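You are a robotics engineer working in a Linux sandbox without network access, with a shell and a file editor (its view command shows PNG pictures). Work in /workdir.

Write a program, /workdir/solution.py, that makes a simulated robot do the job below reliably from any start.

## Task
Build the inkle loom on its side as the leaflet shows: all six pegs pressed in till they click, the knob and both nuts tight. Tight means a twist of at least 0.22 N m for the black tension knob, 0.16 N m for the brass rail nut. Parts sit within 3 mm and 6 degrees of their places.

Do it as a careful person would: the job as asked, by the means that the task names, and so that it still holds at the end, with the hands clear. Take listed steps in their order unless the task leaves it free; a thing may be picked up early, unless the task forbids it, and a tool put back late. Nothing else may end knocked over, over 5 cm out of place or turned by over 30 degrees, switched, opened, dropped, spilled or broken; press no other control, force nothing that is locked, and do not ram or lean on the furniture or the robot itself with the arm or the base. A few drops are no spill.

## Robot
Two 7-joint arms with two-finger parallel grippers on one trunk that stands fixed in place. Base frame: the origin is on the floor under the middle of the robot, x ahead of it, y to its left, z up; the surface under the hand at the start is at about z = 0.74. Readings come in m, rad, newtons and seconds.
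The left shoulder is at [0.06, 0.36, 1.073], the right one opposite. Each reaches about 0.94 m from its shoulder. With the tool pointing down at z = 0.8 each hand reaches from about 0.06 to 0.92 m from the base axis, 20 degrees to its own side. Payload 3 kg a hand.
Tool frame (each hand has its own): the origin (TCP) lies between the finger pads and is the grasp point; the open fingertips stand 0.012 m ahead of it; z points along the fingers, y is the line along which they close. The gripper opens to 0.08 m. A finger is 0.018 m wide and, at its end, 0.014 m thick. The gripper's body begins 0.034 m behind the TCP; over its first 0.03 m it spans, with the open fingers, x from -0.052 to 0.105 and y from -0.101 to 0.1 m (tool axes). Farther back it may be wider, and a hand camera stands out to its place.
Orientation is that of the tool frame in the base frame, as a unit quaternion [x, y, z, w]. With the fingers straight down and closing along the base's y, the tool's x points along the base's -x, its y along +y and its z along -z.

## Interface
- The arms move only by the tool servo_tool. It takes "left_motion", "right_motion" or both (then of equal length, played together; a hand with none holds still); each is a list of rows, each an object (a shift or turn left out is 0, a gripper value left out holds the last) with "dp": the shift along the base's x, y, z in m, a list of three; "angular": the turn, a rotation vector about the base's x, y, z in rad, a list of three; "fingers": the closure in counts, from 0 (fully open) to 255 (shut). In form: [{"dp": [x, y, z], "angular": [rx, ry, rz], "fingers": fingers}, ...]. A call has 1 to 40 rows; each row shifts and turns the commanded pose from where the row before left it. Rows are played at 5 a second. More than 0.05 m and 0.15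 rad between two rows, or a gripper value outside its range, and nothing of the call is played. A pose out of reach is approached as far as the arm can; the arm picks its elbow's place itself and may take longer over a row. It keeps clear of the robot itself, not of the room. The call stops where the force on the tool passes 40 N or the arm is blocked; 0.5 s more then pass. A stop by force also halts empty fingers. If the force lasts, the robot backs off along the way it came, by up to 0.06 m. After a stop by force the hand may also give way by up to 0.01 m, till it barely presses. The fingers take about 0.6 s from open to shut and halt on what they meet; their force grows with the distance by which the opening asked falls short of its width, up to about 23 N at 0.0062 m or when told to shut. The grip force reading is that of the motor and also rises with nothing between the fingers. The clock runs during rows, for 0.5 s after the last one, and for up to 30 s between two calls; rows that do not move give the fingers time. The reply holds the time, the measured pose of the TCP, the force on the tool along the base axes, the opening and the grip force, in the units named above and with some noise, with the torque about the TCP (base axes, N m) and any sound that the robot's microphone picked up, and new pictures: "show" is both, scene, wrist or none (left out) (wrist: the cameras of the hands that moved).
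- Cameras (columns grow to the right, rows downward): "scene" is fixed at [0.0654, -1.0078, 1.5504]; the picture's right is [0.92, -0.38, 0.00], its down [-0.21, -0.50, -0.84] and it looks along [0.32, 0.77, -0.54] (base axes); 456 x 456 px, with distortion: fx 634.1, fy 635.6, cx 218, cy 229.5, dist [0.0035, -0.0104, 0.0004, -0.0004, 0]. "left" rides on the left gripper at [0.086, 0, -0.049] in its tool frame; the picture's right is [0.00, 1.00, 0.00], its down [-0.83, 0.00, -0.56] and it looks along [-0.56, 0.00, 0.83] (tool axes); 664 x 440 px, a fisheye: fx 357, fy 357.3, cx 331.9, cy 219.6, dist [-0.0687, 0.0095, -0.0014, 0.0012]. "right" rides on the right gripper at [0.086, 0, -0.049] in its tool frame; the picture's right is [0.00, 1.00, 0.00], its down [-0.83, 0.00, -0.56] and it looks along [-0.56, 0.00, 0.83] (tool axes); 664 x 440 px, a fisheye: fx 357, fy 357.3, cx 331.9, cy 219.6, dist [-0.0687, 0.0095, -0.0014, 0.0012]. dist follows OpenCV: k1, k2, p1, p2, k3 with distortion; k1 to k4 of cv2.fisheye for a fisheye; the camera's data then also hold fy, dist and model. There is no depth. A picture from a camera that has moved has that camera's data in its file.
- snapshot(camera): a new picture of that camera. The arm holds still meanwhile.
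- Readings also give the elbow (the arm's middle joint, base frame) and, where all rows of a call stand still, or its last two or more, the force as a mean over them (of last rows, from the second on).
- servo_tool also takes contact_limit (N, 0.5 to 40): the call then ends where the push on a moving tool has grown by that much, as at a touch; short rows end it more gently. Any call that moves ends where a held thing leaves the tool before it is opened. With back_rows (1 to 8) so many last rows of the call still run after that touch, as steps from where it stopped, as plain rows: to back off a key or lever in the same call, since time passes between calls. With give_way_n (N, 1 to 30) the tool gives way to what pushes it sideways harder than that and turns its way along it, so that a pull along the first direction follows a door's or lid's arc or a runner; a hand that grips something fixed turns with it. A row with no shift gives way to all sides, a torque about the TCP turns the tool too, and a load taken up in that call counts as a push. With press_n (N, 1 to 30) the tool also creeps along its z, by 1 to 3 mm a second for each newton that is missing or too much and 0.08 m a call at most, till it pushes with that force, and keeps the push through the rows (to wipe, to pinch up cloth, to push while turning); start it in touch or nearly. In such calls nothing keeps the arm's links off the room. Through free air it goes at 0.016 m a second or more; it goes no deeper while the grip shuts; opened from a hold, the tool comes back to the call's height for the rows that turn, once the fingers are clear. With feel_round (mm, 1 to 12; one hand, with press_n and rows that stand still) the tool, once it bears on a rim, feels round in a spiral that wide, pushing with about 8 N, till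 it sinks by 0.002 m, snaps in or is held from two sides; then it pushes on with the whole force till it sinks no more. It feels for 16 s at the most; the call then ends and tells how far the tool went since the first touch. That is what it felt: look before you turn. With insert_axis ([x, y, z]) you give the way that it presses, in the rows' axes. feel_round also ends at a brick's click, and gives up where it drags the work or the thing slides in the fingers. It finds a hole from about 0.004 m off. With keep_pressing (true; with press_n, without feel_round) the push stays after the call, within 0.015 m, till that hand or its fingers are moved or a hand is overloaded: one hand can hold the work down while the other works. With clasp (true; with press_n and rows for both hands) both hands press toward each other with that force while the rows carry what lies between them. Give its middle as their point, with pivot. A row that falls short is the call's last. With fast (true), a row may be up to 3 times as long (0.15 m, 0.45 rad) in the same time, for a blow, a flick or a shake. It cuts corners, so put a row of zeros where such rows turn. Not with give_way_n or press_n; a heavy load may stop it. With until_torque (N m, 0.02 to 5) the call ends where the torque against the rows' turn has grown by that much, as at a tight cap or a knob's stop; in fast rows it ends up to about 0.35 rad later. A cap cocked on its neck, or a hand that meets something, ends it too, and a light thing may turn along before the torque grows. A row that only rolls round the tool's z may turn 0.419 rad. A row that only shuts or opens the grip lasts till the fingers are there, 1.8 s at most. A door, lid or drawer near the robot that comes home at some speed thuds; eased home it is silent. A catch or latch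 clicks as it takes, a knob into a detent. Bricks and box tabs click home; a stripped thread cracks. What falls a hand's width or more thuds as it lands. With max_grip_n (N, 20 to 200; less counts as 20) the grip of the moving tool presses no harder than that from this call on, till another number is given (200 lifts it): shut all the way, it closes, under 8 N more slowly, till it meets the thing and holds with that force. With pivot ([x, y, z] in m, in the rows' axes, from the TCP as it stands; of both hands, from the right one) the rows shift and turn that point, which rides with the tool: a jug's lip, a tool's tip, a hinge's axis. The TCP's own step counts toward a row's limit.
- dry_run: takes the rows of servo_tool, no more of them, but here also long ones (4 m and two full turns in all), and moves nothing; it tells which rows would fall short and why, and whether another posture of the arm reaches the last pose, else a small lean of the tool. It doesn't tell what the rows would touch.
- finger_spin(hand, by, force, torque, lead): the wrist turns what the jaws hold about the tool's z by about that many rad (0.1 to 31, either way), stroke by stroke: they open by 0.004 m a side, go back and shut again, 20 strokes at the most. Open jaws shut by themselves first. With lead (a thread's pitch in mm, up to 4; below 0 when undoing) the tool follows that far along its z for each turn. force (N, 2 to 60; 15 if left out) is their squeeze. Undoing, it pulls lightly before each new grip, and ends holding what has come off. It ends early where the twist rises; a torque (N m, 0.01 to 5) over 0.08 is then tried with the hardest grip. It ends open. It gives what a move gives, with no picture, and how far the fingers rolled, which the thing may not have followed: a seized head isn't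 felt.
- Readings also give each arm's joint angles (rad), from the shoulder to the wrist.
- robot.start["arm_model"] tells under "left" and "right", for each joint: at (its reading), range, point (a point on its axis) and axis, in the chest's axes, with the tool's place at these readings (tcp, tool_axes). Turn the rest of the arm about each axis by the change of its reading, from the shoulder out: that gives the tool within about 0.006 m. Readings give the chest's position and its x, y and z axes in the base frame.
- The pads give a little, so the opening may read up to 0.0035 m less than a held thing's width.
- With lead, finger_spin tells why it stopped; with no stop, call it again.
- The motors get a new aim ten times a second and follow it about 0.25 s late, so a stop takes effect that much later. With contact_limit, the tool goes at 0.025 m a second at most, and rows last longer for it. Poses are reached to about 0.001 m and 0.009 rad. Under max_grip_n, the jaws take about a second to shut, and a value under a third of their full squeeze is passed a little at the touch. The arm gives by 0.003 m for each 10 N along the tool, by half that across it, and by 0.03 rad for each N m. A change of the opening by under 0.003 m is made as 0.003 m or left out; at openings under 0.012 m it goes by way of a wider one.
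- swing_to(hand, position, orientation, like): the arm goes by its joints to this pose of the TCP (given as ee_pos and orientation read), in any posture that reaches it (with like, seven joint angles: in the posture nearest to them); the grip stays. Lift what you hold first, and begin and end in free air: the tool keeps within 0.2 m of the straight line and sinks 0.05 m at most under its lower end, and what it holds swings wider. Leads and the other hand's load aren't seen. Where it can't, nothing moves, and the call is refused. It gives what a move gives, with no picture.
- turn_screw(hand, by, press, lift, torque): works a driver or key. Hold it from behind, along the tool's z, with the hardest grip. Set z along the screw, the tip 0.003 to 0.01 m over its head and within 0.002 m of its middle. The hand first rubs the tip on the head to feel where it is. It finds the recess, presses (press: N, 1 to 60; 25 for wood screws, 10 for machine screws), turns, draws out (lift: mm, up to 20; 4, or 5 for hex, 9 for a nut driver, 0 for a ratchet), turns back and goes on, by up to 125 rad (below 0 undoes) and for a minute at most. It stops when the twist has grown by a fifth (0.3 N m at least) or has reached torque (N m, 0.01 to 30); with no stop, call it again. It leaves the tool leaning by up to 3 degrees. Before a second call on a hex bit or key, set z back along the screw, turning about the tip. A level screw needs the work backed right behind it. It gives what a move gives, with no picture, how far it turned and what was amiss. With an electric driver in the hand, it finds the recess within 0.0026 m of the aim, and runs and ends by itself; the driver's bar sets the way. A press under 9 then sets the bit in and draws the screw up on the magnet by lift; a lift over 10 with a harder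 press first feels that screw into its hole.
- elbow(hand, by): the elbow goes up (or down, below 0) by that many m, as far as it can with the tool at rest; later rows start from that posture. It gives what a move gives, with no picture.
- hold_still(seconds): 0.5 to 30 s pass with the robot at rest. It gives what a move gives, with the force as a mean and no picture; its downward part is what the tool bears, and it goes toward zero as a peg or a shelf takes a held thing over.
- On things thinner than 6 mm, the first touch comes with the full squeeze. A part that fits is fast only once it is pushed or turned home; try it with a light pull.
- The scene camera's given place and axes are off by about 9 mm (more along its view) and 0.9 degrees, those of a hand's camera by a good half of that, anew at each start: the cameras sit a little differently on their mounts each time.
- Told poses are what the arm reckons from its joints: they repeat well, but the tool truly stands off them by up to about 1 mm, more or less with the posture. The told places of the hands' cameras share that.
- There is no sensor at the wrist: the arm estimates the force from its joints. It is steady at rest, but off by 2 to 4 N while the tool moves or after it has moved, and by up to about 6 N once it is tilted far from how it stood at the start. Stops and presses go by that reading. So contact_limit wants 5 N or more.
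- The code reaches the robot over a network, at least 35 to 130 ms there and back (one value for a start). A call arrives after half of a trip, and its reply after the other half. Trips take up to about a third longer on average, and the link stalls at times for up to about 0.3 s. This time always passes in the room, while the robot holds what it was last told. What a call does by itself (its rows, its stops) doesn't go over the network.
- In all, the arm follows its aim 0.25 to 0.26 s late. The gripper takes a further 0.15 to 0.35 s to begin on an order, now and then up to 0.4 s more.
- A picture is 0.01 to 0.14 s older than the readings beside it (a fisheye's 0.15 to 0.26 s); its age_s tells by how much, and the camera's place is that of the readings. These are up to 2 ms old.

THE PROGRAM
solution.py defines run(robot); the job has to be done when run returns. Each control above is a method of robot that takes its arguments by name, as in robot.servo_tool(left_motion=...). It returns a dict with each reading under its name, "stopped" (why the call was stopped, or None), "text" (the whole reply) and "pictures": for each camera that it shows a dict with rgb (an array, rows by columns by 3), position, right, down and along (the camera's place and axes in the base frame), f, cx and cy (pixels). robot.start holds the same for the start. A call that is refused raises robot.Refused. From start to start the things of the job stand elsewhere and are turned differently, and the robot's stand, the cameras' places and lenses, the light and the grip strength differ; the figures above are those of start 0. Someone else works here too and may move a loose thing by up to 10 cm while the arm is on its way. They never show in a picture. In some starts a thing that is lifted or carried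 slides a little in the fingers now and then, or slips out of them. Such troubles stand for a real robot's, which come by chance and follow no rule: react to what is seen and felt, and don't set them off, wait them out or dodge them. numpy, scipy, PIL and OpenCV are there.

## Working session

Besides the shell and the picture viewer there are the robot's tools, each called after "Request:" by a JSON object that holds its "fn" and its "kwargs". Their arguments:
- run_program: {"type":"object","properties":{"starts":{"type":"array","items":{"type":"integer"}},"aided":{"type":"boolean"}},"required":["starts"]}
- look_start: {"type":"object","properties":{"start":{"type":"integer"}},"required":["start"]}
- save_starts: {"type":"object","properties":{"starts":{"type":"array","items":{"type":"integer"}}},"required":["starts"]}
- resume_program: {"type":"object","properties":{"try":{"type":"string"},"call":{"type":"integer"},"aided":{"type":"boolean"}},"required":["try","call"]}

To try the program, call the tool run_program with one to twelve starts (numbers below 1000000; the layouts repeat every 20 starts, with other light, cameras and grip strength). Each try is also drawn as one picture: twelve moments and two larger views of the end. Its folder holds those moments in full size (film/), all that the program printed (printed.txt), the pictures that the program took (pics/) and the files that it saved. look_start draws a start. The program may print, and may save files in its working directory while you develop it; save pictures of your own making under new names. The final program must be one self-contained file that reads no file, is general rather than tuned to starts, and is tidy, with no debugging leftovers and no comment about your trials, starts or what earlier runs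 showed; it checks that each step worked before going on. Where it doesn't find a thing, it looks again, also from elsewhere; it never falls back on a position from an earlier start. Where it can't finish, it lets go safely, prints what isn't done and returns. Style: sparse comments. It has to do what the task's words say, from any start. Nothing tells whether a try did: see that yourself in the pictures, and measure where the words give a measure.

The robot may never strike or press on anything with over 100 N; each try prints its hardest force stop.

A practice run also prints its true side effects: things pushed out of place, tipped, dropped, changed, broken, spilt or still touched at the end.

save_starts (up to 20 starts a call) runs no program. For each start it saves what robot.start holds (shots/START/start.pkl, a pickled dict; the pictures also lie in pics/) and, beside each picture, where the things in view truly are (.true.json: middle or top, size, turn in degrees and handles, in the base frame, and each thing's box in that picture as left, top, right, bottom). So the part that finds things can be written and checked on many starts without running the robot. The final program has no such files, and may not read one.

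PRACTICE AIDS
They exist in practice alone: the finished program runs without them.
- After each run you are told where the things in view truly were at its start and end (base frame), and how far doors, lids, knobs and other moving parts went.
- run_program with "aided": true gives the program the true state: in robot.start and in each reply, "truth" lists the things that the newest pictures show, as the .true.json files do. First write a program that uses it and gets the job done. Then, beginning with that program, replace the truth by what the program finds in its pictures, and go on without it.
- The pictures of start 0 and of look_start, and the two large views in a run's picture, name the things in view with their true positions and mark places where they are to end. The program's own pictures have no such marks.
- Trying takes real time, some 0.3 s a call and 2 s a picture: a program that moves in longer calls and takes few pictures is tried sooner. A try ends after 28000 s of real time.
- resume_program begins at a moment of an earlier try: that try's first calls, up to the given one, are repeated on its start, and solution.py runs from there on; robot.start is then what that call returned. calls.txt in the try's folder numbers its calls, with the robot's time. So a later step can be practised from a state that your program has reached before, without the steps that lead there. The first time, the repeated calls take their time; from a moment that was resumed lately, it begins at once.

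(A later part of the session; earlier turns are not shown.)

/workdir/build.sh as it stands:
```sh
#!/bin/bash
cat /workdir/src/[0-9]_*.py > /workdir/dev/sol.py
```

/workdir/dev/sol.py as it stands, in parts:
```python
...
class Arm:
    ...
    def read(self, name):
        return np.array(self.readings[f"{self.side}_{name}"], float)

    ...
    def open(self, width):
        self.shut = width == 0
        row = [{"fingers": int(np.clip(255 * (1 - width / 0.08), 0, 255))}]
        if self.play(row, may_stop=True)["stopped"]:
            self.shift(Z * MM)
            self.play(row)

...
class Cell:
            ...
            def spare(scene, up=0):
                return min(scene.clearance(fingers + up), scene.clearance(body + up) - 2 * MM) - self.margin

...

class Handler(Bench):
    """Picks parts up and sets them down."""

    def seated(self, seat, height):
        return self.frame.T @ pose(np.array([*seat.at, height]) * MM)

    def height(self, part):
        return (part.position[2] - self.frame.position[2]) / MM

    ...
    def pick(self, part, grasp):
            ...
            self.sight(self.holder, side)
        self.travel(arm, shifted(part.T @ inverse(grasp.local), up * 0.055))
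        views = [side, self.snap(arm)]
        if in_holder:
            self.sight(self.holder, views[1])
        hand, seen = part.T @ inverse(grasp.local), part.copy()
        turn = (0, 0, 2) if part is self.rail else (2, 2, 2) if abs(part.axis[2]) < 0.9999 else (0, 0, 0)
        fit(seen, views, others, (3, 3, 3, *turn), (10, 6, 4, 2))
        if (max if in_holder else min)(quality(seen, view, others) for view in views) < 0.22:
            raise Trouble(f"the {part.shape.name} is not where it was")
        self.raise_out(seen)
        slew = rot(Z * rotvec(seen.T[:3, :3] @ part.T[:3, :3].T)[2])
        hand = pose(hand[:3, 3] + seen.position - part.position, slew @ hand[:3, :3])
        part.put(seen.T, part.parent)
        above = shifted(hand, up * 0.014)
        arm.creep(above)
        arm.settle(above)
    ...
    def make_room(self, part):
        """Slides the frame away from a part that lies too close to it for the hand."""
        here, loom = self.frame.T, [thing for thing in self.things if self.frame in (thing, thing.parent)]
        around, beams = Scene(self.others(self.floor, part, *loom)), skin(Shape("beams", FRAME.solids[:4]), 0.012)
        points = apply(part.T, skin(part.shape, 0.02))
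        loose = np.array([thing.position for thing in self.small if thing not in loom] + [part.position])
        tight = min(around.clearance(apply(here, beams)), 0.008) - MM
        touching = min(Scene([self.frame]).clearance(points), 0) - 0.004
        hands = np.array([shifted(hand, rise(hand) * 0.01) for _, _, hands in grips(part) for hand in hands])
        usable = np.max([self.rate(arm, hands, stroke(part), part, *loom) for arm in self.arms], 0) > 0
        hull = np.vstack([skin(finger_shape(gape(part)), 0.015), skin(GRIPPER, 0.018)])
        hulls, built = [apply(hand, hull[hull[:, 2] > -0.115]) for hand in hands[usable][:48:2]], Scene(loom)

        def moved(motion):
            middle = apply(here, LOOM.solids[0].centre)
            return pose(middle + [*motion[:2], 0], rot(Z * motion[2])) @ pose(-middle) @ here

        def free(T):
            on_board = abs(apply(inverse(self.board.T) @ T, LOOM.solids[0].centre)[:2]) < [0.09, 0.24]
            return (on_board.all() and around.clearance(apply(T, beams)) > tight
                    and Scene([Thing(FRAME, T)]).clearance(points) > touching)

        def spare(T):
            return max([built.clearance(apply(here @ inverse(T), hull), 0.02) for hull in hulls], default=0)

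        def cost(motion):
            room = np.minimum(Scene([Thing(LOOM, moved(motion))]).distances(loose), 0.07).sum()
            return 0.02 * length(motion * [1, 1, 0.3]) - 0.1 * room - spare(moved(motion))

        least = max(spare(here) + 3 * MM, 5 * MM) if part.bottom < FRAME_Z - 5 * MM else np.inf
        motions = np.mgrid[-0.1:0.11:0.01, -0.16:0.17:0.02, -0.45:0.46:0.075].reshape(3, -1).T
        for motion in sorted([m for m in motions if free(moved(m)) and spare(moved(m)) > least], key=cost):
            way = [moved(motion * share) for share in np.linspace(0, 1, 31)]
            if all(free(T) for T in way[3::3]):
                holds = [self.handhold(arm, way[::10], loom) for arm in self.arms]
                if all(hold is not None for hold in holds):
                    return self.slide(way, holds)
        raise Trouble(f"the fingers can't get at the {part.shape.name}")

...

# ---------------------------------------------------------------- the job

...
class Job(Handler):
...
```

```bash
cd /workdir/dev; sed -i 's/rise(hand) \* 0.01) for _, _, hands in grips/rise(hand) * LIFTS[-1]) for _, _, hands in grips/' ../src/7_job.py; ../build.sh; cat > t40.py <<'EOF'
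from t39 import *
import sol
src=open('sol.py').read().replace("        motions = np.mgrid[-0.1:0.11","        print('usable',usable.sum(),len(hands),'spare',spare(here),free(here),tight,touching)\n        motions = np.mgrid[-0.1:0.11")
ns={}; exec(src[src.index('class Handler'):src.index('# ---------------------------------------------------------------- the job')],sol.__dict__,ns); Job.make_room=ns['Handler'].make_room
for r in Pool(2).map(one,[(38,147,49,'washer'),(38,147,55,'washer'),(38,149,39,'peg')],1): print(*r)
EOF
export OMP_NUM_THREADS=1 OPENBLAS_NUM_THREADS=1; time python t40.py; sed -n 222,275p ../runs/038_start147/log.txt | cut -c1-140
```

```text
usable 24 216 spare -0.0009857735480966693 True 0.007 -0.004
usable 24 216 spare -0.007121281479409419 True 0.007 -0.004
usable 42 42 spare 0.0018333917610237373 True 0.007 -0.004
(38, 147, 49, 'washer') direct 0 (array([-0.03, -0.02]), np.float64(0.0)) 2 25
(38, 147, 55, 'washer') direct 0 (array([-0.06, -0.06]), np.float64(-0.3)) 1 24
(38, 149, 39, 'peg') direct 0 x 3
  find washer [#432 p46 t508]
   examine washer [#432 p46 t508]
    posture left [-0.  -0.5 -0.7  2.6 -0.4  1.   0.2] off [ 0.7 -0.1 -0.7 -0.  -0.4  0.1  0.3] gap 0.479
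    swing [#438 p46 t519]
    recognise washer q0.55 [453.3  12.2 751.4] err[0.3 0.2 0.4] tilt 0.0/0
    recognise sleeve q0.08 [500.8  56.2 789.7] err[-57.2 263.2   4.7] tilt 90.0/0
    -> True
  make_room washer [#457 p49 t538]
   slide [#457 p49 t538]
    fit frame q0.70 moved [-0.2  0.1  0.2] turn [-0. -0.  0.] err[-0.1  0.3 -0.1] tilt 0.0/0 p50
    fit frame q0.82 moved [ 0.8 -0.5  0.3] turn [ 0.  -0.  -0.3] err[ 0.7 -0.5  0.2] tilt 0.0/0 p51
     #483 servo_tool left [391.6 230.2 843.6] F [0.9, 0.5, -0.6] Tz -0.05 w 0.0187 
     #484 servo_tool right [386.2 -89.8 844.1] F [1.6, -0.3, -0.6] Tz 0.02 w 0.0187 
    find_plate frame [#487 p51 t600]
     match frame [#497 p52 t612]
      fit frame q0.71 moved [-1.   4.   0.3] turn [ 0.  -0.  -2.2] err[-0.5  0.6 -0.2] tilt 0.0/0 p52
      -> True
  find washer [#497 p52 t612]
   examine washer [#497 p52 t612]
    posture left [ 0.1 -0.5 -0.8  2.5 -0.4  1.   0.3] off [ 0.8 -0.1 -0.8 -0.  -0.4  0.1  0.3] gap 0.472
    posture right [ 0.2  0.3  0.7  2.4 -0.7  0.5  1.6] off [-0.7  0.1  0.7 -0.  -0.3  0.1  0.2] gap 0.237
    posture right [ 0.1  0.8  0.8  1.6 -0.4  1.5  0.3] off [-0.6  0.2  0.8 -0.  -0.4  0.1  0.3] gap 0.256
    posture right [-0.3  0.5  1.   2.3 -0.7  0.7 -0.5] off [-1.   0.2  1.  -0.  -0.7  0.1  0.5] gap 0.207
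    recognise washer q0.58 [487.6  21.  751.1] err[0.6 0.  0.1] tilt 0.0/0
    -> True
  make_room washer [#517 p55 t636]
   slide [#517 p55 t636]
    swing [#522 p55 t658]
    fit frame q0.70 moved [ 0.3 -0.4  0.2] turn [-0. -0.  0.] err[-0.3  0.2 -0.1] tilt 0.0/0 p56
    fit frame q0.80 moved [ 0.3 -0.5 -0. ] turn [ 0.  -0.  -0.2] err[ 0.1 -0.5 -0.1] tilt 0.0/0 p57
     #552 servo_tool left [397.4 250.1 844.4] F [0.0, 1.2, 0.0] Tz -0.16 w 0.0187 
     #553 servo_tool right [463.2 -63.2 844.2] F [1.6, -1.9, -0.5] Tz -0.14 w 0.0187 
    find_plate frame [#556 p57 t705]
     match frame [#566 p58 t716]
      fit frame q0.71 moved [-0.8 -1.9  0.1] turn [-0.  -0.   1.1] err[ 0.2 -0.1 -0.4] tilt 0.0/0 p58
      -> True
  find washer [#566 p58 t716]
   examine washer [#566 p58 t716]
    posture left [ 1.5  0.3 -0.7  2.4 -0.   0.4  1.1] off [ 0.7  0.1 -0.7  0.   0.4 -0.  -0.3] gap 0.223
    recognise washer q0.62 [486.7  21.3 751.5] err[-0.3  0.3  0.5] tilt 0.0/0
    recognise sleeve q0.11 [426.2 -43.2 777.9] err[-131.8  163.8   -7.1] tilt 97.4/0
    -> True
  pick washer right yaw2.09 pitch-0.20 lean-0.20 local[ 2.6  0.  12.7] m-0.85 [#583 p61 t735]
   posture left [ 0.5 -0.9 -1.1  2.5 -0.9  1.3  0.6] off [ 1.3 -0.6 -1.1 -0.1 -0.9  0.4  0.7] gap 0.496
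   posture right [ 0.   0.3  0.7  2.4 -0.5  0.5  0.6] off [-0.7  0.1  0.7 -0.  -0.4  0.1  0.3] gap 0.201
   posture right [-0.2  0.7  0.9  2.1 -0.7  0.6 -1. ] off [-0.9  0.3  0.9 -0.  -1.   0.1  0.7] gap 0.166
   fit washer q0.54 moved [ 0.5 -1.1  0.3] turn [-0. -0. -0.] err[ 0.2 -0.8  0.8] tilt 0.0/0 p63
   q washer 0.53
   q washer 0.56
    #608 servo_tool right [486.6  21.  764.1] F [0.8, -1.4, 0.6] Tz 0.18 w 0.0447 stopped in row 12 (right hand): touch
    #609 servo_tool right [486.8  20.9 764.1] F [1.1, -1.5, 0.5] Tz 0.16 w 0.0447 stopped in row 3 (right hand): touch
    #613 servo_tool right [486.7  20.2 764.5] F [1.2, -1.4, -0.5] Tz 0.09 w 0.0304 
 engage right (-125, 113) [#614 p63 t780]
  posture right [ 0.1  0.8  0.9  1.8 -0.6  0.8 -0.9] off [-0.8  0.3  0.9 -0.  -0.9  0.1  0.5] gap 0.237
real	0m51.559s
user	1m23.947s
sys	0m9.616s
```

```bash
cd /workdir; grep -n -B14 -A3 "missed the" runs/037_start142/log.txt runs/037_start124/log.txt | cut -d/ -f3- | cut -c9-170 | grep -v posture; grep -n -B8 -A1 "peg is not where" runs/038_start141/log.txt runs/038_start155/log.txt | cut -d/ -f3- | cut -c9-170
```

```text
447-   set_down right [#949 p110 t1468]
448-     #958 servo_tool right [ 537.4 -286.1  765.1] F [-1.2, -0.9, -0.6] Tz -0.05 w 0.0229 stopped in row 7 (right hand): touch
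449-     #959 servo_tool right [ 537.3 -286.1  765.1] F [-0.9, -1.6, -0.9] Tz -0.03 w 0.0229 stopped in row 2 (right hand): touch
450-  find nut [#962 p110 t1503]
451-   examine nut [#962 p110 t1503]
452-    recognise nut q0.80 [ 537.5 -285.9  761.4] err[0.5 0.1 0.4] tilt 0.0/0
453-    -> True
454-  pick nut right yaw0.26 pitch0.00 lean0.00 local[0. 0. 4.] m0.11 [#980 p113 t1525]
455-   fit nut q0.79 moved [ 0.   0.3 -0.1] turn [-0.  0. -0.] err[0.6 0.4 0.2] tilt 0.0/0 p115
456-   q nut 0.80
457-   q nut 0.79
458-    #1005 servo_tool right [ 537.1 -285.   765.6] F [0.5, 0.9, -1.4] Tz 0.05 w 0.0 
459-    #1010 servo_tool right [ 537.8 -285.5  763.6] F [-2.0, 1.1, -1.0] Tz -0.02 w 0.0 
460-    #1012 servo_tool right [ 537.8 -285.5  763.6] F [-2.1, 1.2, -1.0] Tz -0.02 w 0.0 
461:   TROUBLE the fingers missed the nut [#1013 p115]
462-recover nut (160, 0) [#1013 p115 t1566]
463- find_plate frame [#1013 p115 t1566]
464-  match frame [#1022 p116 t1580]

253-  find knob [#542 p54 t619]
254-   examine knob [#542 p54 t619]
256-    recognise knob q0.55 [ 655.8 -212.1  761.7] err[ 1.8 -0.1  0.7] tilt 0.0/0
257-    recognise nut q0.72 [ 542.9 -156.9  761.8] err[1.9 0.1 0.8] tilt 0.0/0
258-    recognise nut q0.73 [ 678.  -147.1  761.8] err[ 2.  -0.1  0.8] tilt 0.0/0
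259-    -> True
260-  pick knob right yaw0.26 pitch0.00 lean-0.00 local[0. 0. 4.] m-0.01 [#560 p57 t637]
261-   fit knob q0.57 moved [0.2 0.1 0.1] turn [0. 0. 0.] err[2.  0.1 0.8] tilt 0.0/0 p59
262-   q knob 0.60
263-   q knob 0.55
264-    #589 servo_tool right [ 655.6 -212.2  766.1] F [-2.1, -1.1, 1.7] Tz 0.18 w 0.0 
265-    #596 servo_tool right [ 656.  -212.3  764.8] F [-2.0, 0.1, 1.3] Tz 0.15 w 0.0 
266-    #601 servo_tool right [ 655.7 -211.8  763.8] F [-2.0, 0.7, 1.8] Tz 0.15 w 0.0 
267:   TROUBLE the fingers missed the knob [#602 p59]
268-recover knob (-125, 113) [#602 p59 t692]
269- find_plate frame [#602 p59 t692]
270-  match frame [#611 p60 t704]
288-    swing [#612 p67 t726]
289-    recognise peg q0.66 [485.5 217.5 760.2] err[-1.  -1.5  0.2] tilt 90.0/90
290-    recognise sleeve q0.07 [606.  171.6 781.9] err[127.  450.6  -3.1] tilt 26.7/0
291-    -> True
292-  pick peg left yaw1.31 pitch0.00 lean1.57 local[68. -0.  4.] m0.13 [#619 p68 t736]
293-   fit peg q0.22 moved [-0.7 -0.6  0.1] turn [ 0.2 -0.1  0.2] err[-31.8  -8.1   0.5] tilt 90.2/90 p70
294-   q peg 0.61
295-   q peg 0.02
296:   TROUBLE the peg is not where it was [#633 p70]
297-recover peg (-35, 0) [#633 p70 t757]

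142-    recognise washer q0.04 [622.   -4.7 762.6] err[237.  181.3   4.6] tilt 0.0/0
143-    recognise sleeve q0.06 [544.6 -90.3 781.9] err[ 192.6 -145.3   -3.1] tilt 90.0/0
144-    recognise knob q0.10 [ 614.3 -115.3  758.3] err[134.3 128.7   0.3] tilt 90.0/0
145-    -> True
146-  pick peg right yaw-3.10 pitch0.00 lean2.09 local[58.9  0.  38. ] m-0.05 [#291 p42 t367]
147-   fit peg q0.33 moved [ 0.1  0.1 -0.6] turn [-0.1 -0.  -0.2] err[ 1.3  0.1 -0.9] tilt 120.0/120 p44
148-   q peg 0.52
149-   q peg 0.20
150:   TROUBLE the peg is not where it was [#305 p44]
151-recover peg (130, 145) [#305 p44 t388]

188-    recognise knob q0.07 [ 613.9 -129.7  759.2] err[133.9 114.4   1.2] tilt 90.0/0
189-    -> True
190-  pick peg right yaw-3.10 pitch-0.20 lean1.90 local[66.4  0.  31.5] m-0.82 [#367 p54 t466]
191-   posture right [-0.6  0.9  1.2  1.9 -0.9  1.  -0.7] off [-1.   0.4  1.1 -0.1 -1.   0.2  0.6] gap 0.246
192-   swing [#378 p55 t485]
193-   fit peg q0.32 moved [-0.3  0.4 -0.6] turn [-0.1 -0.2 -0.1] err[ 0.7  0.2 -1.1] tilt 119.9/120 p56
194-   q peg 0.53
195-   q peg 0.21
196:   TROUBLE the peg is not where it was [#386 p56]
197-recover peg (130, 145) [#386 p56 t495]
```

```bash
cd /workdir; for r in 032 037 038; do grep -h TROUBLE runs/${r}_*/log.txt | sed 's/^ *//; s/ \[#.*//' ; done | sort | uniq -c | sort -rn
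```

```text
     18 TROUBLE the peg is not in sight
     15 TROUBLE the peg slipped out of the fingers
      9 TROUBLE the washer is not in sight
      9 TROUBLE the left hand was stopped on its way
      6 TROUBLE the knob slipped out of the fingers
      4 TROUBLE the nut slipped out of the fingers
      3 TROUBLE the rail slipped out of the fingers
      3 TROUBLE the peg is not where it was
      3 TROUBLE the nut is not in sight
      3 TROUBLE the fingers can't get at the peg
      2 TROUBLE the washer slipped out of the fingers
      2 TROUBLE the sleeve slipped out of the fingers
      2 TROUBLE the sleeve is not in sight
      2 TROUBLE the nut is not where it was
      2 TROUBLE the knob is not where it was
      1 TROUBLE there is no room to set the nut down
      1 TROUBLE the nut does not find its seat
      1 TROUBLE the frame is not where it was
      1 TROUBLE the fingers missed the washer
      1 TROUBLE the fingers missed the nut
      1 TROUBLE the fingers missed the knob
```

```bash
cd /workdir; grep -c "stopped on its way" runs/03[278]_*/log.txt | grep -v ":0"; grep -c "washer is not in" runs/03[278]_*/log.txt | grep -v ":0"; grep -c "sleeve is not in" runs/03[278]_*/log.txt | grep -v ":0";  grep -c "no room to set\|not find its seat" runs/03[278]_*/log.txt | grep -v ":0"; grep -h -B3 "is not where it was" runs/0[23]*/log.txt | grep " q " | awk '{print $2,$3}' | tr '\n' ';'
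```

```text
runs/032_start123/log.txt:9
runs/037_start134/log.txt:9
runs/032_start122/log.txt:2
runs/032_start113/log.txt:1
runs/032_start119/log.txt:1
knob 0.00;knob 0.55;knob 0.00;knob 0.54;knob 0.00;knob 0.55;knob 0.00;knob 0.58;knob 0.66;knob 0.05;knob 0.61;knob 0.01;knob 0.56;knob 0.03;knob 0.57;knob 0.01;nut 0.13;nut 0.17;knob 0.60;knob 0.01;nut 0.81;nut 0.05;knob 0.62;knob 0.01;knob 0.57;knob 0.01;nut 0.89;nut 0.03;peg 0.42;peg 0.21;peg 0.30;peg 0.22;knob 0.58;knob 0.02;peg 0.63;peg 0.00;knob 0.55;knob 0.02;knob 0.61;knob 0.02;nut 0.87;nut 0.02;peg 0.61;peg 0.02;peg 0.52;peg 0.20;peg 0.53;peg 0.21;nut 0.86;nut 0.03;
```

```bash
cd /workdir; sed -i 's/for view in views) < 0.22:/for view in views) < 0.15:/' src/7_job.py; ./build.sh; awk 'length>120' dev/sol.py; cat solution.py
```

```text
import sys; sys.path.insert(0,'/workdir/dev')
from drive import *
def run(robot): drive(robot,body=lambda job: stress(job,dict(peg=0.25,washer=0.6,sleeve=0.6,knob=0.6,rail=0.6,nut=0.5)))
```

Request:
{"fn": "run_program", "kwargs": {"starts": [141,144,149,152,157,160,163,165,166,171], "aided": true}}

```text
start 141: the program ran to its end; ended at 786 s after 649 calls; force stops 0; side effects: none; picture: runs/039_start141/film.png
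truly, at the start (base frame, m): loom frame middle [0.595, 0.075, 0.812], turned -90.0 degrees; steel loom washer middle [0.5, -0.175, 0.758], turned -90.0 degrees; dark tension sleeve middle [0.479, -0.279, 0.785], turned -62.0 degrees; dark side rail middle [0.429, 0.075, 0.763], turned -90.0 degrees; warp peg middle [0.509, 0.4, 0.801], turned -90.0 degrees; warp peg middle [0.509, 0.345, 0.801], turned -90.0 degrees; warp peg middle [0.569, 0.4, 0.801], turned -90.0 degrees; warp peg middle [0.569, 0.345, 0.801], turned -90.0 degrees; warp peg middle [0.629, 0.4, 0.801], turned -90.0 degrees; warp peg middle [0.629, 0.345, 0.801], turned -90.0 degrees; black tension knob middle [0.638, -0.161, 0.758], turned 97.0 degrees; brass rail nut middle [0.662, -0.227, 0.758], turned 104.0 degrees; brass rail nut middle [0.627, -0.294, 0.758], turned -167.0 degrees; warp peg holder middle [0.569, 0.372, 0.759], turned -90.0 degrees; green project board middle [0.559, 0.075, 0.748], turned -90.0 degrees; loom leaflet middle [0.886, 0.031, 0.873], turned -102.0 degrees
truly, at the end (base frame, m): loom frame middle [0.595, 0.075, 0.812], turned -90.0 degrees; steel loom washer middle [0.5, -0.175, 0.758], turned -90.0 degrees; dark tension sleeve middle [0.479, -0.279, 0.785], turned -62.0 degrees; dark side rail middle [0.429, 0.075, 0.763], turned -90.0 degrees; warp peg middle [0.669, 0.11, 0.803], turned -90.0 degrees; warp peg middle [0.67, -0.055, 0.803], turned -90.0 degrees; warp peg middle [0.524, 0.01, 0.802], turned -75.0 degrees; warp peg middle [0.606, -0.055, 0.803], turned -90.0 degrees; warp peg middle [0.463, 0.006, 0.759], turned -166.0 degrees; warp peg middle [0.606, 0.11, 0.803], turned -90.0 degrees; black tension knob middle [0.638, -0.161, 0.758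], turned 97.0 degrees; brass rail nut middle [0.662, -0.227, 0.758], turned 104.0 degrees; brass rail nut middle [0.627, -0.294, 0.758], turned -167.0 degrees; swift arm middle [0.63, 0.792, 0.748], turned -90.0 degrees; warp peg holder middle [0.569, 0.372, 0.759], turned -90.0 degrees
Trying again, as the peg slipped out of the fingers.
Trying again, as the peg slipped out of the fingers.
Trying again, as the fingers can't get at the peg.
Trying again, as the fingers can't get at the peg.
GAVE UP peg the fingers can't get at the peg

start 144: the program ran to its end; ended at 2340 s after 1363 calls; force stops 0; side effects: none; picture: runs/039_start144/film.png
truly, at the start (base frame, m): loom frame middle [0.571, 0.127, 0.812], turned -90.0 degrees; steel loom washer middle [0.475, -0.123, 0.758], turned -90.0 degrees; dark tension sleeve middle [0.482, -0.287, 0.754], turned 179.0 degrees; dark side rail middle [0.385, -0.001, 0.762], turned 80.0 degrees; warp peg middle [0.485, 0.452, 0.801], turned -90.0 degrees; warp peg middle [0.485, 0.397, 0.801], turned -90.0 degrees; warp peg middle [0.545, 0.452, 0.801], turned -90.0 degrees; warp peg middle [0.545, 0.397, 0.801], turned -90.0 degrees; warp peg middle [0.605, 0.452, 0.801], turned -90.0 degrees; warp peg middle [0.605, 0.397, 0.801], turned -90.0 degrees; black tension knob middle [0.654, -0.212, 0.758], turned 119.0 degrees; brass rail nut middle [0.676, -0.147, 0.758], turned 100.0 degrees; brass rail nut middle [0.541, -0.157, 0.758], turned 88.0 degrees; warp peg holder middle [0.545, 0.425, 0.759], turned -90.0 degrees; green project board middle [0.535, 0.127, 0.748], turned -90.0 degrees
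truly, at the end (base frame, m): loom frame middle [0.551, 0.13, 0.812], turned -93.0 degrees; steel loom washer middle [0.552, 0.126, 0.751], turned -89.0 degrees; dark tension sleeve middle [0.598, 0.252, 0.804], turned -167.0 degrees; dark side rail middle [0.481, 0.133, 0.855], turned 87.0 degrees; warp peg middle [0.627, 0.161, 0.803], turned -93.0 degrees; warp peg middle [0.618, -0.004, 0.803], turned -93.0 degrees; warp peg middle [0.477, 0.068, 0.803], turned -97.0 degrees; warp peg middle [0.556, -0.001, 0.803], turned -93.0 degrees; warp peg middle [0.482, 0.168, 0.803], turned -94.0 degrees; warp peg middle [0.564, 0.164, 0.803], turned -93.0 degrees; black tension knob middle [0.599, 0.252, 0.847], turned 149.0 degrees; brass rail nut middle [0.472, -0.027, 0.869], turned 78.0 degrees; brass rail nut middle [0.488, 0.293, 0.869], turned 67.0 degrees; warp peg holder middle [0.544, 0.426, 0.759], turned -91.0 degrees
Trying again, as the peg slipped out of the fingers.
Trying again, as the washer slipped out of the fingers.
Trying again, as the fingers can't get at the washer.
Trying again, as the fingers can't get at the washer.
GAVE UP washer the fingers can't get at the washer
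Trying again, as the sleeve slipped out of the fingers.
Trying again, as the sleeve is not home.
Trying again, as the knob slipped out of the fingers.
Trying again, as the knob is not tight.
Trying again, as the knob is not tight.
GAVE UP knob the knob is not tight

start 149: the program ran to its end; ended at 2009 s after 1317 calls; force stops 0; side effects: none; picture: runs/039_start149/film.png
truly, at the start (base frame, m): loom frame middle [0.542, -0.087, 0.812], turned 81.0 degrees; steel loom washer middle [0.436, -0.326, 0.758], turned -89.0 degrees; dark tension sleeve middle [0.579, -0.423, 0.785], turned -97.0 degrees; dark side rail middle [0.376, 0.192, 0.759], turned -88.0 degrees; warp peg middle [0.437, 0.249, 0.801], turned -89.0 degrees; warp peg middle [0.438, 0.194, 0.801], turned -89.0 degrees; warp peg middle [0.497, 0.25, 0.801], turned -89.0 degrees; warp peg middle [0.498, 0.195, 0.801], turned -89.0 degrees; warp peg middle [0.557, 0.251, 0.801], turned -89.0 degrees; warp peg middle [0.558, 0.196, 0.801], turned -89.0 degrees; black tension knob middle [0.472, -0.466, 0.748], turned 18.0 degrees; brass rail nut middle [0.482, -0.351, 0.758], turned -13.0 degrees; brass rail nut middle [0.547, -0.368, 0.758], turned -83.0 degrees; green project board middle [0.492, -0.075, 0.748], turned -89.0 degrees; warp peg holder middle [0.498, 0.223, 0.759], turned -89.0 degrees; loom leaflet middle [0.837, -0.066, 0.873], turned -73.0 degrees
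truly, at the end (base frame, m): loom frame middle [0.58, -0.119, 0.812], turned 88.0 degrees; steel loom washer middle [0.535, -0.242, 0.77], turned -94.0 degrees; dark tension sleeve middle [0.534, -0.242, 0.807], turned -104.0 degrees; dark side rail middle [0.651, -0.121, 0.855], turned -92.0 degrees; warp peg middle [0.568, -0.154, 0.803], turned -51.0 degrees; warp peg middle [0.65, -0.156, 0.803], turned -82.0 degrees; warp peg middle [0.574, 0.011, 0.803], turned -95.0 degrees; warp peg middle [0.653, -0.056, 0.803], turned -82.0 degrees; warp peg middle [0.511, 0.013, 0.803], turned -95.0 degrees; warp peg middle [0.505, -0.152, 0.803], turned -110.0 degrees; black tension knob middle [0.534, -0.243, 0.85], turned 122.0 degrees; brass rail nut middle [0.646, -0.281, 0.869], turned -37.0 degrees; brass rail nut middle [0.656, 0.039, 0.869], turned -107.0 degrees; swift arm middle [0.58, 0.642, 0.748], turned -90.0 degrees; swift knob middle [0.69, 0.567, 0.757], turned -90.0 degrees
Trying again, as the peg slipped out of the fingers.
Trying again, as the knob slipped out of the fingers.
Trying again, as the knob is not where it was.

start 152: the program ran to its end; ended at 1992 s after 1210 calls; force stops 0; side effects: none; picture: runs/039_start152/film.png
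truly, at the start (base frame, m): loom frame middle [0.555, -0.054, 0.812], turned 95.0 degrees; steel loom washer middle [0.425, -0.273, 0.758], turned -90.0 degrees; dark tension sleeve middle [0.63, -0.354, 0.785], turned -111.0 degrees; dark side rail middle [0.308, 0.172, 0.752], turned -89.0 degrees; warp peg middle [0.435, 0.302, 0.801], turned -90.0 degrees; warp peg middle [0.435, 0.247, 0.801], turned -90.0 degrees; warp peg middle [0.495, 0.302, 0.801], turned -90.0 degrees; warp peg middle [0.495, 0.247, 0.801], turned -90.0 degrees; warp peg middle [0.555, 0.302, 0.801], turned -90.0 degrees; warp peg middle [0.555, 0.247, 0.801], turned -90.0 degrees; black tension knob middle [0.495, -0.273, 0.758], turned -90.0 degrees; brass rail nut middle [0.567, -0.323, 0.758], turned 81.0 degrees; brass rail nut middle [0.42, -0.319, 0.758], turned -96.0 degrees; warp peg holder middle [0.495, 0.275, 0.759], turned -90.0 degrees; green project board middle [0.485, -0.023, 0.748], turned -90.0 degrees; loom leaflet middle [0.837, -0.027, 0.873], turned -92.0 degrees
truly, at the end (base frame, m): loom frame middle [0.554, -0.06, 0.812], turned 92.0 degrees; steel loom washer middle [0.516, -0.187, 0.77], turned -125.0 degrees; dark tension sleeve middle [0.515, -0.186, 0.807], turned -116.0 degrees; dark side rail middle [0.625, -0.059, 0.855], turned -88.0 degrees; warp peg middle [0.539, 0.069, 0.803], turned -94.0 degrees; warp peg middle [0.543, -0.096, 0.803], turned -82.0 degrees; warp peg middle [0.476, 0.068, 0.804], turned -94.0 degrees; warp peg middle [0.481, -0.097, 0.803], turned -93.0 degrees; black tension knob middle [0.515, -0.186, 0.85], turned -119.0 degrees; brass rail nut middle [0.629, -0.218, 0.869], turned -119.0 degrees
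Trying again, as the peg slipped out of the fingers.
Trying again, as the peg slipped out of the fingers.
Trying again, as the washer slipped out of the fingers.
Trying again, as the rail slipped out of the fingers.

start 157: the program ran to its end; ended at 2031 s after 1354 calls; force stops 0; side effects: none; picture: runs/039_start157/film.png
truly, at the start (base frame, m): loom frame middle [0.517, -0.04, 0.812], turned -92.0 degrees; steel loom washer middle [0.412, -0.287, 0.758], turned -92.0 degrees; dark tension sleeve middle [0.499, -0.254, 0.785], turned 103.0 degrees; dark side rail middle [0.351, -0.035, 0.763], turned -92.0 degrees; warp peg middle [0.441, 0.287, 0.801], turned -92.0 degrees; warp peg middle [0.44, 0.232, 0.801], turned -92.0 degrees; warp peg middle [0.501, 0.285, 0.801], turned -92.0 degrees; warp peg middle [0.5, 0.23, 0.801], turned -92.0 degrees; warp peg middle [0.561, 0.283, 0.801], turned -92.0 degrees; warp peg middle [0.559, 0.228, 0.801], turned -92.0 degrees; black tension knob middle [0.421, -0.373, 0.758], turned -180.0 degrees; brass rail nut middle [0.606, -0.263, 0.758], turned 146.0 degrees; brass rail nut middle [0.572, -0.385, 0.758], turned 148.0 degrees; warp peg holder middle [0.5, 0.258, 0.759], turned -92.0 degrees; loom leaflet middle [0.827, 0.058, 0.873], turned -99.0 degrees; green project board middle [0.481, -0.039, 0.748], turned -92.0 degrees
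truly, at the end (base frame, m): loom frame middle [0.508, -0.034, 0.812], turned -98.0 degrees; steel loom washer middle [0.567, 0.085, 0.77], turned -96.0 degrees; dark tension sleeve middle [0.566, 0.085, 0.807], turned 143.0 degrees; dark side rail middle [0.438, -0.023, 0.855], turned -98.0 degrees; warp peg middle [0.586, -0.009, 0.803], turned -98.0 degrees; warp peg middle [0.563, -0.173, 0.803], turned 159.0 degrees; warp peg middle [0.523, -0.001, 0.803], turned -100.0 degrees; warp peg middle [0.5, -0.164, 0.803], turned -97.0 degrees; warp peg middle [0.442, 0.011, 0.803], turned -82.0 degrees; warp peg middle [0.428, -0.088, 0.802], turned -98.0 degrees; black tension knob middle [0.567, 0.084, 0.85], turned 178.0 degrees; brass rail nut middle [0.415, -0.182, 0.869], turned 105.0 degrees; brass rail nut middle [0.46, 0.135, 0.869], turned 164.0 degrees; swift arm middle [0.58, 0.692, 0.748], turned -90.0 degrees; swift knob middle [0.69, 0.617, 0.757], turned -90.0 degrees; brass collar middle [0.69, 0.687, 0.746], turned -90.0 degrees
Trying again, as the peg slipped out of the fingers.
Trying again, as the peg slipped out of the fingers.
Trying again, as the nut slipped out of the fingers.
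Trying again, as the nut is not where it was.

start 160: the program ran to its end; ended at 1685 s after 998 calls; force stops 0; side effects: none; picture: runs/039_start160/film.png
truly, at the start (base frame, m): loom frame middle [0.542, 0.001, 0.812], turned 90.0 degrees; steel loom washer middle [0.473, -0.293, 0.758], turned -90.0 degrees; dark tension sleeve middle [0.619, -0.256, 0.785], turned 100.0 degrees; dark side rail middle [0.403, -0.043, 0.763], turned -90.0 degrees; warp peg middle [0.483, 0.282, 0.801], turned -90.0 degrees; warp peg middle [0.483, 0.227, 0.801], turned -90.0 degrees; warp peg middle [0.543, 0.282, 0.801], turned -90.0 degrees; warp peg middle [0.543, 0.227, 0.801], turned -90.0 degrees; warp peg middle [0.603, 0.282, 0.801], turned -90.0 degrees; warp peg middle [0.603, 0.227, 0.801], turned -90.0 degrees; black tension knob middle [0.48, -0.378, 0.758], turned -90.0 degrees; brass rail nut middle [0.549, -0.395, 0.758], turned -108.0 degrees; brass rail nut middle [0.657, -0.328, 0.758], turned -97.0 degrees; warp peg holder middle [0.543, 0.254, 0.759], turned -90.0 degrees; green project board middle [0.533, -0.043, 0.748], turned -90.0 degrees; loom leaflet middle [0.863, 0.049, 0.873], turned -86.0 degrees
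truly, at the end (base frame, m): loom frame middle [0.544, 0.004, 0.812], turned 84.0 degrees; steel loom washer middle [0.489, -0.116, 0.77], turned -98.0 degrees; dark tension sleeve middle [0.488, -0.116, 0.807], turned 93.0 degrees; dark side rail middle [0.614, -0.003, 0.855], turned -96.0 degrees; warp peg middle [0.529, -0.03, 0.803], turned -97.0 degrees; warp peg middle [0.611, -0.039, 0.802], turned -111.0 degrees; warp peg middle [0.547, 0.134, 0.803], turned -96.0 degrees; warp peg middle [0.622, 0.061, 0.803], turned -97.0 degrees; warp peg middle [0.484, 0.141, 0.803], turned -97.0 degrees; warp peg middle [0.467, -0.023, 0.803], turned -126.0 degrees; black tension knob middle [0.489, -0.116, 0.85], turned -107.0 degrees; brass rail nut middle [0.598, -0.163, 0.869], turned -107.0 degrees; brass rail nut middle [0.632, 0.155, 0.869], turned -127.0 degrees; swift arm middle [0.63, 0.692, 0.748], turned -90.0 degrees
Trying again, as the peg slipped out of the fingers.
Trying again, as the knob slipped out of the fingers.

start 163: the program ran to its end; ended at 1849 s after 1201 calls; force stops 0; side effects: none; picture: runs/039_start163/film.png
truly, at the start (base frame, m): loom frame middle [0.468, 0.074, 0.812], turned -88.0 degrees; steel loom washer middle [0.379, -0.178, 0.758], turned -88.0 degrees; dark tension sleeve middle [0.567, -0.288, 0.785], turned -22.0 degrees; dark side rail middle [0.286, 0.138, 0.762], turned -99.0 degrees; warp peg middle [0.373, 0.397, 0.801], turned -88.0 degrees; warp peg middle [0.374, 0.342, 0.801], turned -88.0 degrees; warp peg middle [0.433, 0.398, 0.801], turned -88.0 degrees; warp peg middle [0.434, 0.343, 0.801], turned -88.0 degrees; warp peg middle [0.493, 0.4, 0.801], turned -88.0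 degrees; warp peg middle [0.494, 0.345, 0.801], turned -88.0 degrees; black tension knob middle [0.501, -0.197, 0.758], turned -3.0 degrees; brass rail nut middle [0.385, -0.336, 0.748], turned 14.0 degrees; brass rail nut middle [0.397, -0.225, 0.758], turned -45.0 degrees; loom leaflet middle [0.765, 0.1, 0.873], turned -96.0 degrees; warp peg holder middle [0.434, 0.371, 0.759], turned -88.0 degrees; green project board middle [0.432, 0.073, 0.748], turned -88.0 degrees
truly, at the end (base frame, m): loom frame middle [0.448, 0.075, 0.812], turned -95.0 degrees; steel loom washer middle [0.501, 0.195, 0.77], turned -97.0 degrees; dark tension sleeve middle [0.5, 0.196, 0.807], turned 17.0 degrees; dark side rail middle [0.378, 0.081, 0.855], turned -95.0 degrees; warp peg middle [0.525, 0.103, 0.803], turned -94.0 degrees; warp peg middle [0.511, -0.061, 0.804], turned -80.0 degrees; warp peg middle [0.462, 0.109, 0.803], turned -94.0 degrees; warp peg middle [0.448, -0.056, 0.803], turned -95.0 degrees; warp peg middle [0.38, 0.116, 0.803], turned -110.0 degrees; warp peg middle [0.372, 0.016, 0.803], turned -94.0 degrees; black tension knob middle [0.501, 0.196, 0.85], turned 12.0 degrees; brass rail nut middle [0.363, -0.079, 0.869], turned 18.0 degrees; brass rail nut middle [0.391, 0.24, 0.869], turned -31.0 degrees; warp peg holder middle [0.434, 0.371, 0.759], turned -88.0 degrees
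Trying again, as the nut slipped out of the fingers.

start 165: the program ran to its end; ended at 2523 s after 1641 calls; force stops 0; side effects: none; picture: runs/039_start165/film.png
truly, at the start (base frame, m): loom frame middle [0.471, -0.073, 0.812], turned -90.0 degrees; steel loom washer middle [0.375, -0.323, 0.758], turned -90.0 degrees; dark tension sleeve middle [0.502, -0.341, 0.785], turned -38.0 degrees; dark side rail middle [0.329, -0.022, 0.763], turned 85.0 degrees; warp peg middle [0.385, 0.252, 0.801], turned -90.0 degrees; warp peg middle [0.385, 0.197, 0.801], turned -90.0 degrees; warp peg middle [0.445, 0.252, 0.801], turned -90.0 degrees; warp peg middle [0.445, 0.197, 0.801], turned -90.0 degrees; warp peg middle [0.505, 0.252, 0.801], turned -90.0 degrees; warp peg middle [0.505, 0.197, 0.801], turned -90.0 degrees; black tension knob middle [0.408, -0.456, 0.75], turned -32.0 degrees; brass rail nut middle [0.366, -0.381, 0.758], turned 111.0 degrees; brass rail nut middle [0.541, -0.283, 0.758], turned 12.0 degrees; warp peg holder middle [0.445, 0.225, 0.759], turned -90.0 degrees; green project board middle [0.435, -0.073, 0.748], turned -90.0 degrees; loom leaflet middle [0.781, -0.051, 0.873], turned -101.0 degrees
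truly, at the end (base frame, m): loom frame middle [0.511, -0.037, 0.812], turned -85.0 degrees; steel loom washer middle [0.543, 0.09, 0.77], turned -82.0 degrees; dark tension sleeve middle [0.542, 0.09, 0.807], turned -114.0 degrees; dark side rail middle [0.439, -0.043, 0.855], turned 94.0 degrees; warp peg middle [0.582, 0.003, 0.803], turned 27.0 degrees; warp peg middle [0.595, -0.161, 0.804], turned -72.0 degrees; warp peg middle [0.519, -0.002, 0.804], turned -81.0 degrees; warp peg middle [0.532, -0.166, 0.803], turned -86.0 degrees; warp peg middle [0.437, -0.008, 0.803], turned -82.0 degrees; warp peg middle [0.445, -0.108, 0.804], turned -81.0 degrees; black tension knob middle [0.543, 0.091, 0.85], turned -36.0 degrees; brass rail nut middle [0.427, 0.116, 0.869], turned 53.0 degrees; brass rail nut middle [0.453, -0.203, 0.869], turned -16.0 degrees; swift arm middle [0.53, 0.642, 0.748], turned -90.0 degrees; swift knob middle [0.64, 0.567, 0.757], turned -90.0 degrees; brass collar middle [0.64, 0.637, 0.746], turned -90.0 degrees
Trying again, as the peg slipped out of the fingers.
Trying again, as the peg slipped out of the fingers.
Trying again, as the peg slipped out of the fingers.
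Trying again, as the peg slipped out of the fingers.
Trying again, as the sleeve slipped out of the fingers.

start 166: the program ran to its end; ended at 2008 s after 1182 calls; force stops 0; side effects: none; picture: runs/039_start166/film.png
truly, at the start (base frame, m): loom frame middle [0.468, 0.061, 0.812], turned 91.0 degrees; steel loom washer middle [0.375, -0.173, 0.758], turned -90.0 degrees; dark tension sleeve middle [0.579, -0.223, 0.785], turned 172.0 degrees; dark side rail middle [0.26, 0.058, 0.752], turned -89.0 degrees; warp peg middle [0.385, 0.402, 0.801], turned -90.0 degrees; warp peg middle [0.385, 0.347, 0.801], turned -90.0 degrees; warp peg middle [0.445, 0.402, 0.801], turned -90.0 degrees; warp peg middle [0.445, 0.347, 0.801], turned -90.0 degrees; warp peg middle [0.505, 0.402, 0.801], turned -90.0 degrees; warp peg middle [0.505, 0.347, 0.801], turned -90.0 degrees; black tension knob middle [0.359, -0.237, 0.758], turned 178.0 degrees; brass rail nut middle [0.424, -0.157, 0.758], turned 46.0 degrees; brass rail nut middle [0.355, -0.307, 0.748], turned -63.0 degrees; warp peg holder middle [0.445, 0.375, 0.759], turned -90.0 degrees; loom leaflet middle [0.777, 0.036, 0.873], turned -93.0 degrees; green project board middle [0.435, 0.077, 0.748], turned -90.0 degrees
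truly, at the end (base frame, m): loom frame middle [0.463, 0.058, 0.812], turned 84.0 degrees; steel loom washer middle [0.407, -0.061, 0.77], turned -100.0 degrees; dark tension sleeve middle [0.407, -0.062, 0.807], turned 167.0 degrees; dark side rail middle [0.533, 0.05, 0.855], turned -96.0 degrees; warp peg middle [0.448, 0.024, 0.803], turned -97.0 degrees; warp peg middle [0.529, 0.015, 0.803], turned -97.0 degrees; warp peg middle [0.466, 0.188, 0.804], turned -85.0 degrees; warp peg middle [0.54, 0.114, 0.803], turned -97.0 degrees; warp peg middle [0.404, 0.195, 0.803], turned -96.0 degrees; warp peg middle [0.385, 0.031, 0.803], turned -96.0 degrees; black tension knob middle [0.407, -0.062, 0.85], turned 147.0 degrees; brass rail nut middle [0.515, -0.109, 0.869], turned 19.0 degrees; brass rail nut middle [0.551, 0.209, 0.869], turned -88.0 degrees; warp peg holder middle [0.445, 0.375, 0.759], turned -90.0 degrees
Trying again, as the peg slipped out of the fingers.
Trying again, as it found no way there; nothing moved.
Trying again, as the washer slipped out of the fingers.
Trying again, as the sleeve slipped out of the fingers.

start 171: the program ran to its end; ended at 2120 s after 1425 calls; force stops 0; side effects: none; picture: runs/039_start171/film.png
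truly, at the start (base frame, m): loom frame middle [0.492, -0.076, 0.812], turned -88.0 degrees; steel loom washer middle [0.425, -0.323, 0.758], turned -90.0 degrees; dark tension sleeve middle [0.626, -0.165, 0.785], turned -106.0 degrees; dark side rail middle [0.315, -0.023, 0.754], turned -90.0 degrees; warp peg middle [0.435, 0.252, 0.801], turned -90.0 degrees; warp peg middle [0.435, 0.197, 0.801], turned -90.0 degrees; warp peg middle [0.495, 0.252, 0.801], turned -90.0 degrees; warp peg middle [0.495, 0.197, 0.801], turned -90.0 degrees; warp peg middle [0.555, 0.252, 0.801], turned -90.0 degrees; warp peg middle [0.555, 0.197, 0.801], turned -90.0 degrees; black tension knob middle [0.468, -0.458, 0.75], turned 4.0 degrees; brass rail nut middle [0.522, -0.346, 0.758], turned -164.0 degrees; brass rail nut middle [0.607, -0.415, 0.758], turned -155.0 degrees; warp peg holder middle [0.495, 0.224, 0.759], turned -90.0 degrees; loom leaflet middle [0.797, -0.109, 0.873], turned -91.0 degrees; green project board middle [0.485, -0.073, 0.748], turned -90.0 degrees
truly, at the end (base frame, m): loom frame middle [0.541, -0.134, 0.812], turned -84.0 degrees; steel loom washer middle [0.57, -0.005, 0.77], turned -60.0 degrees; dark tension sleeve middle [0.57, -0.006, 0.807], turned -111.0 degrees; dark side rail middle [0.471, -0.141, 0.855], turned -84.0 degrees; warp peg middle [0.611, -0.092, 0.803], turned -87.0 degrees; warp peg middle [0.628, -0.256, 0.803], turned -87.0 degrees; warp peg middle [0.549, -0.098, 0.803], turned -87.0 degrees; warp peg middle [0.565, -0.262, 0.802], turned -72.0 degrees; warp peg middle [0.467, -0.106, 0.802], turned 117.0 degrees; warp peg middle [0.477, -0.206, 0.803], turned -162.0 degrees; brass rail nut middle [0.455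, 0.018, 0.869], turned 173.0 degrees; brass rail nut middle [0.487, -0.3, 0.869], turned -179.0 degrees
Trying again, as the peg slipped out of the fingers.
Trying again, as the peg slipped out of the fingers.
Trying again, as the washer slipped out of the fingers.
```

```bash
cd /workdir; grep -n "INJECT\|TROUBLE\|make_room\|  pick \|  lay \|GAVE" runs/039_start141/log.txt | sed -n 5,30p | cut -c1-140; echo; grep -n "INJECT\|TROUBLE\|make_room\|  pick washer\|GAVE" runs/039_start144/log.txt | cut -c1-140 | head -14; echo;  grep -n "INJECT\|TROUBLE\|make_room\|  lay \|GAVE" runs/039_start165/log.txt | cut -c1-140; grep -n -B6 -A3 "^recover" runs/039_start166/log.txt | sed -n 11,22p | cut -c1-150
```

```text
138:  pick peg left yaw-0.79 pitch0.00 lean0.00 local[ 0.  0. -6.] m0.18 [#242 p30 t269]
163:  pick peg left yaw0.79 pitch-0.01 lean0.00 local[ 0.  0. -6.] m0.07 [#294 p34 t328]
189:  pick peg left yaw-2.88 pitch-0.00 lean0.00 local[-0. -0. -6.] m0.12 [#345 p38 t386]
213:  pick peg left yaw0.00 pitch-0.00 lean0.00 local[ 0. -0. -6.] m0.07 [#393 p42 t441]
224:   TROUBLE the peg slipped out of the fingers [#424 p44]
263:  make_room peg [#507 p57 t578]
264:   TROUBLE the fingers can't get at the peg [#507 p57]
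302:  make_room peg [#576 p67 t675]
303:   TROUBLE the fingers can't get at the peg [#576 p67]
338:  make_room peg [#645 p77 t767]
339:   TROUBLE the fingers can't get at the peg [#645 p77]
340:GAVE UP peg the fingers can't get at the peg

153:INJECTED DROP peg [653.9  58.5 988.8] #317
155:   TROUBLE the peg slipped out of the fingers [#318 p34]
263:  pick washer left yaw0.26 pitch0.00 lean-0.00 local[0.  0.  5.5] m-0.42 [#519 p58 t586]
269:INJECTED DROP washer [560.6 116.  907.3] #550
271:  TROUBLE the washer slipped out of the fingers [#551 p60]
285:  make_room washer [#576 p64 t660]
286:   TROUBLE the fingers can't get at the washer [#576 p64]
303:  make_room washer [#606 p68 t719]
304:   TROUBLE the fingers can't get at the washer [#606 p68]
317:  make_room washer [#631 p72 t768]
318:   TROUBLE the fingers can't get at the washer [#631 p72]
319:GAVE UP washer the fingers can't get at the washer
337:INJECTED DROP sleeve [ 486.9 -275.1  947.9] #683
339:  TROUBLE the sleeve slipped out of the fingers [#684 p77]

55:INJECTED DROP peg [ 544.8 -202.5  960.6] #121
57:  TROUBLE the peg slipped out of the fingers [#122 p19]
144:INJECTED DROP peg [427.7 -87.5 988. ] #267
146:  TROUBLE the peg slipped out of the fingers [#268 p33]
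190:  make_room peg [#354 p46 t416]
241:INJECTED DROP peg [503.1 160.  979.9] #498
243:   TROUBLE the peg slipped out of the fingers [#499 p58]
348:INJECTED DROP peg [535.6 113.  983. ] #701
350:   TROUBLE the peg slipped out of the fingers [#702 p81]
454:INJECTED DROP sleeve [ 500.5 -196.8  958.6] #946
456:  TROUBLE the sleeve slipped out of the fingers [#947 p110]
517:  lay right (-125, 113) [#1120 p131 t1399]
593:  make_room rail [#1261 p152 t1723]
638:  lay right (-160, 0) [#1407 p167 t1927]
--
211-   q peg 0.84
212-    #439 servo_tool right [368.6 278.7 835.2] F [-0.8, -1.6, 1.6] Tz 0.1 w 0.0178 
213- engage right (130, 82) [#440 p49 t513]
214-  sight_peg right [#440 p49 t513]
215-    DRY right hand would fall short: row 4 (row 4: the arm would meet the other arm; short by 0.014 m and 0.0 rad; no clear posture reaches the la
216-   swing [#443 p49 t516]
217:recover peg (130, 82) [#445 p49 t518]
218- find_plate frame [#445 p49 t518]
219-  posture right [ 0.2 -0.6 -0.9  2.5 -0.6  1.1  0.4] off [ 1.  -0.2 -0.9 -0.  -0.6  0.1  0.4] gap 0.499
220-  posture left [-0.4  0.3  1.   1.9  0.1  1.5  0.6] off [-0.9  0.1  1.   0.  -0.2 -0.   0.2] gap 0.417
--
```

```bash
cd /workdir/dev; sed -n 205,222p ../runs/039_start166/log.txt | cut -c1-250;  sed -n 255,264p ../runs/039_start141/log.txt | cut -c1-150; python rv.py same 39:141:56,58 39:144:63,65
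```

```text
    recognise sleeve q0.06 [442.1 225.5 759.7] err[-136.9  448.5  -25.3] tilt 90.0/0
    recognise knob q0.04 [442.2 342.5 768.8] err[ 83.2 579.5   7.8] tilt 0.0/0
    -> True
  pick peg right yaw0.00 pitch0.00 lean-0.00 local[-0. -0. -6.] m-0.07 [#422 p47 t478]
   fit peg q0.83 moved [ 0.7 -0.6  0.9] turn [-0.  0.  0.] err[-0.5 -0.4  0.5] tilt 0.0/0 p49
   q peg 0.82
   q peg 0.84
    #439 servo_tool right [368.6 278.7 835.2] F [-0.8, -1.6, 1.6] Tz 0.1 w 0.0178 
 engage right (130, 82) [#440 p49 t513]
  sight_peg right [#440 p49 t513]
    DRY right hand would fall short: row 4 (row 4: the arm would meet the other arm; short by 0.014 m and 0.0 rad; no clear posture reaches the last pose from here; it does with the tool turned by [0.0, 0.262
   swing [#443 p49 t516]
recover peg (130, 82) [#445 p49 t518]
 find_plate frame [#445 p49 t518]
  posture right [ 0.2 -0.6 -0.9  2.5 -0.6  1.1  0.4] off [ 1.  -0.2 -0.9 -0.  -0.6  0.1  0.4] gap 0.499
  posture left [-0.4  0.3  1.   1.9  0.1  1.5  0.6] off [-0.9  0.1  1.   0.  -0.2 -0.   0.2] gap 0.417
  match frame [#453 p50 t531]
   fit frame q0.70 moved [ 2.1 -3.4 -0.1] turn [ 0.  -0.  -2.1] err[-0.9 -0.4 -0.6] tilt 0.0/0 p50
 fetch peg (-35, 0) [#489 p54 t556]
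  find peg [#489 p54 t556]
   examine peg [#489 p54 t556]
    recognise peg q0.53 [473.2 -39.3 759.3] err[-0.8 -1.2  0.3] tilt 90.0/90
    recognise washer q0.57 [ 499.2 -175.8  757.7] err[-0.8 -0.8 -0.3] tilt 0.0/0
    recognise sleeve q0.06 [482.2  23.6 779.4] err[  3.2 302.6  -5.6] tilt 100.2/0
    recognise knob q0.11 [618.9 -29.3 757.7] err[-18.8 128.8   0.3] tilt 101.3/0
    -> True
  make_room peg [#507 p57 t578]
   TROUBLE the fingers can't get at the peg [#507 p57]
```

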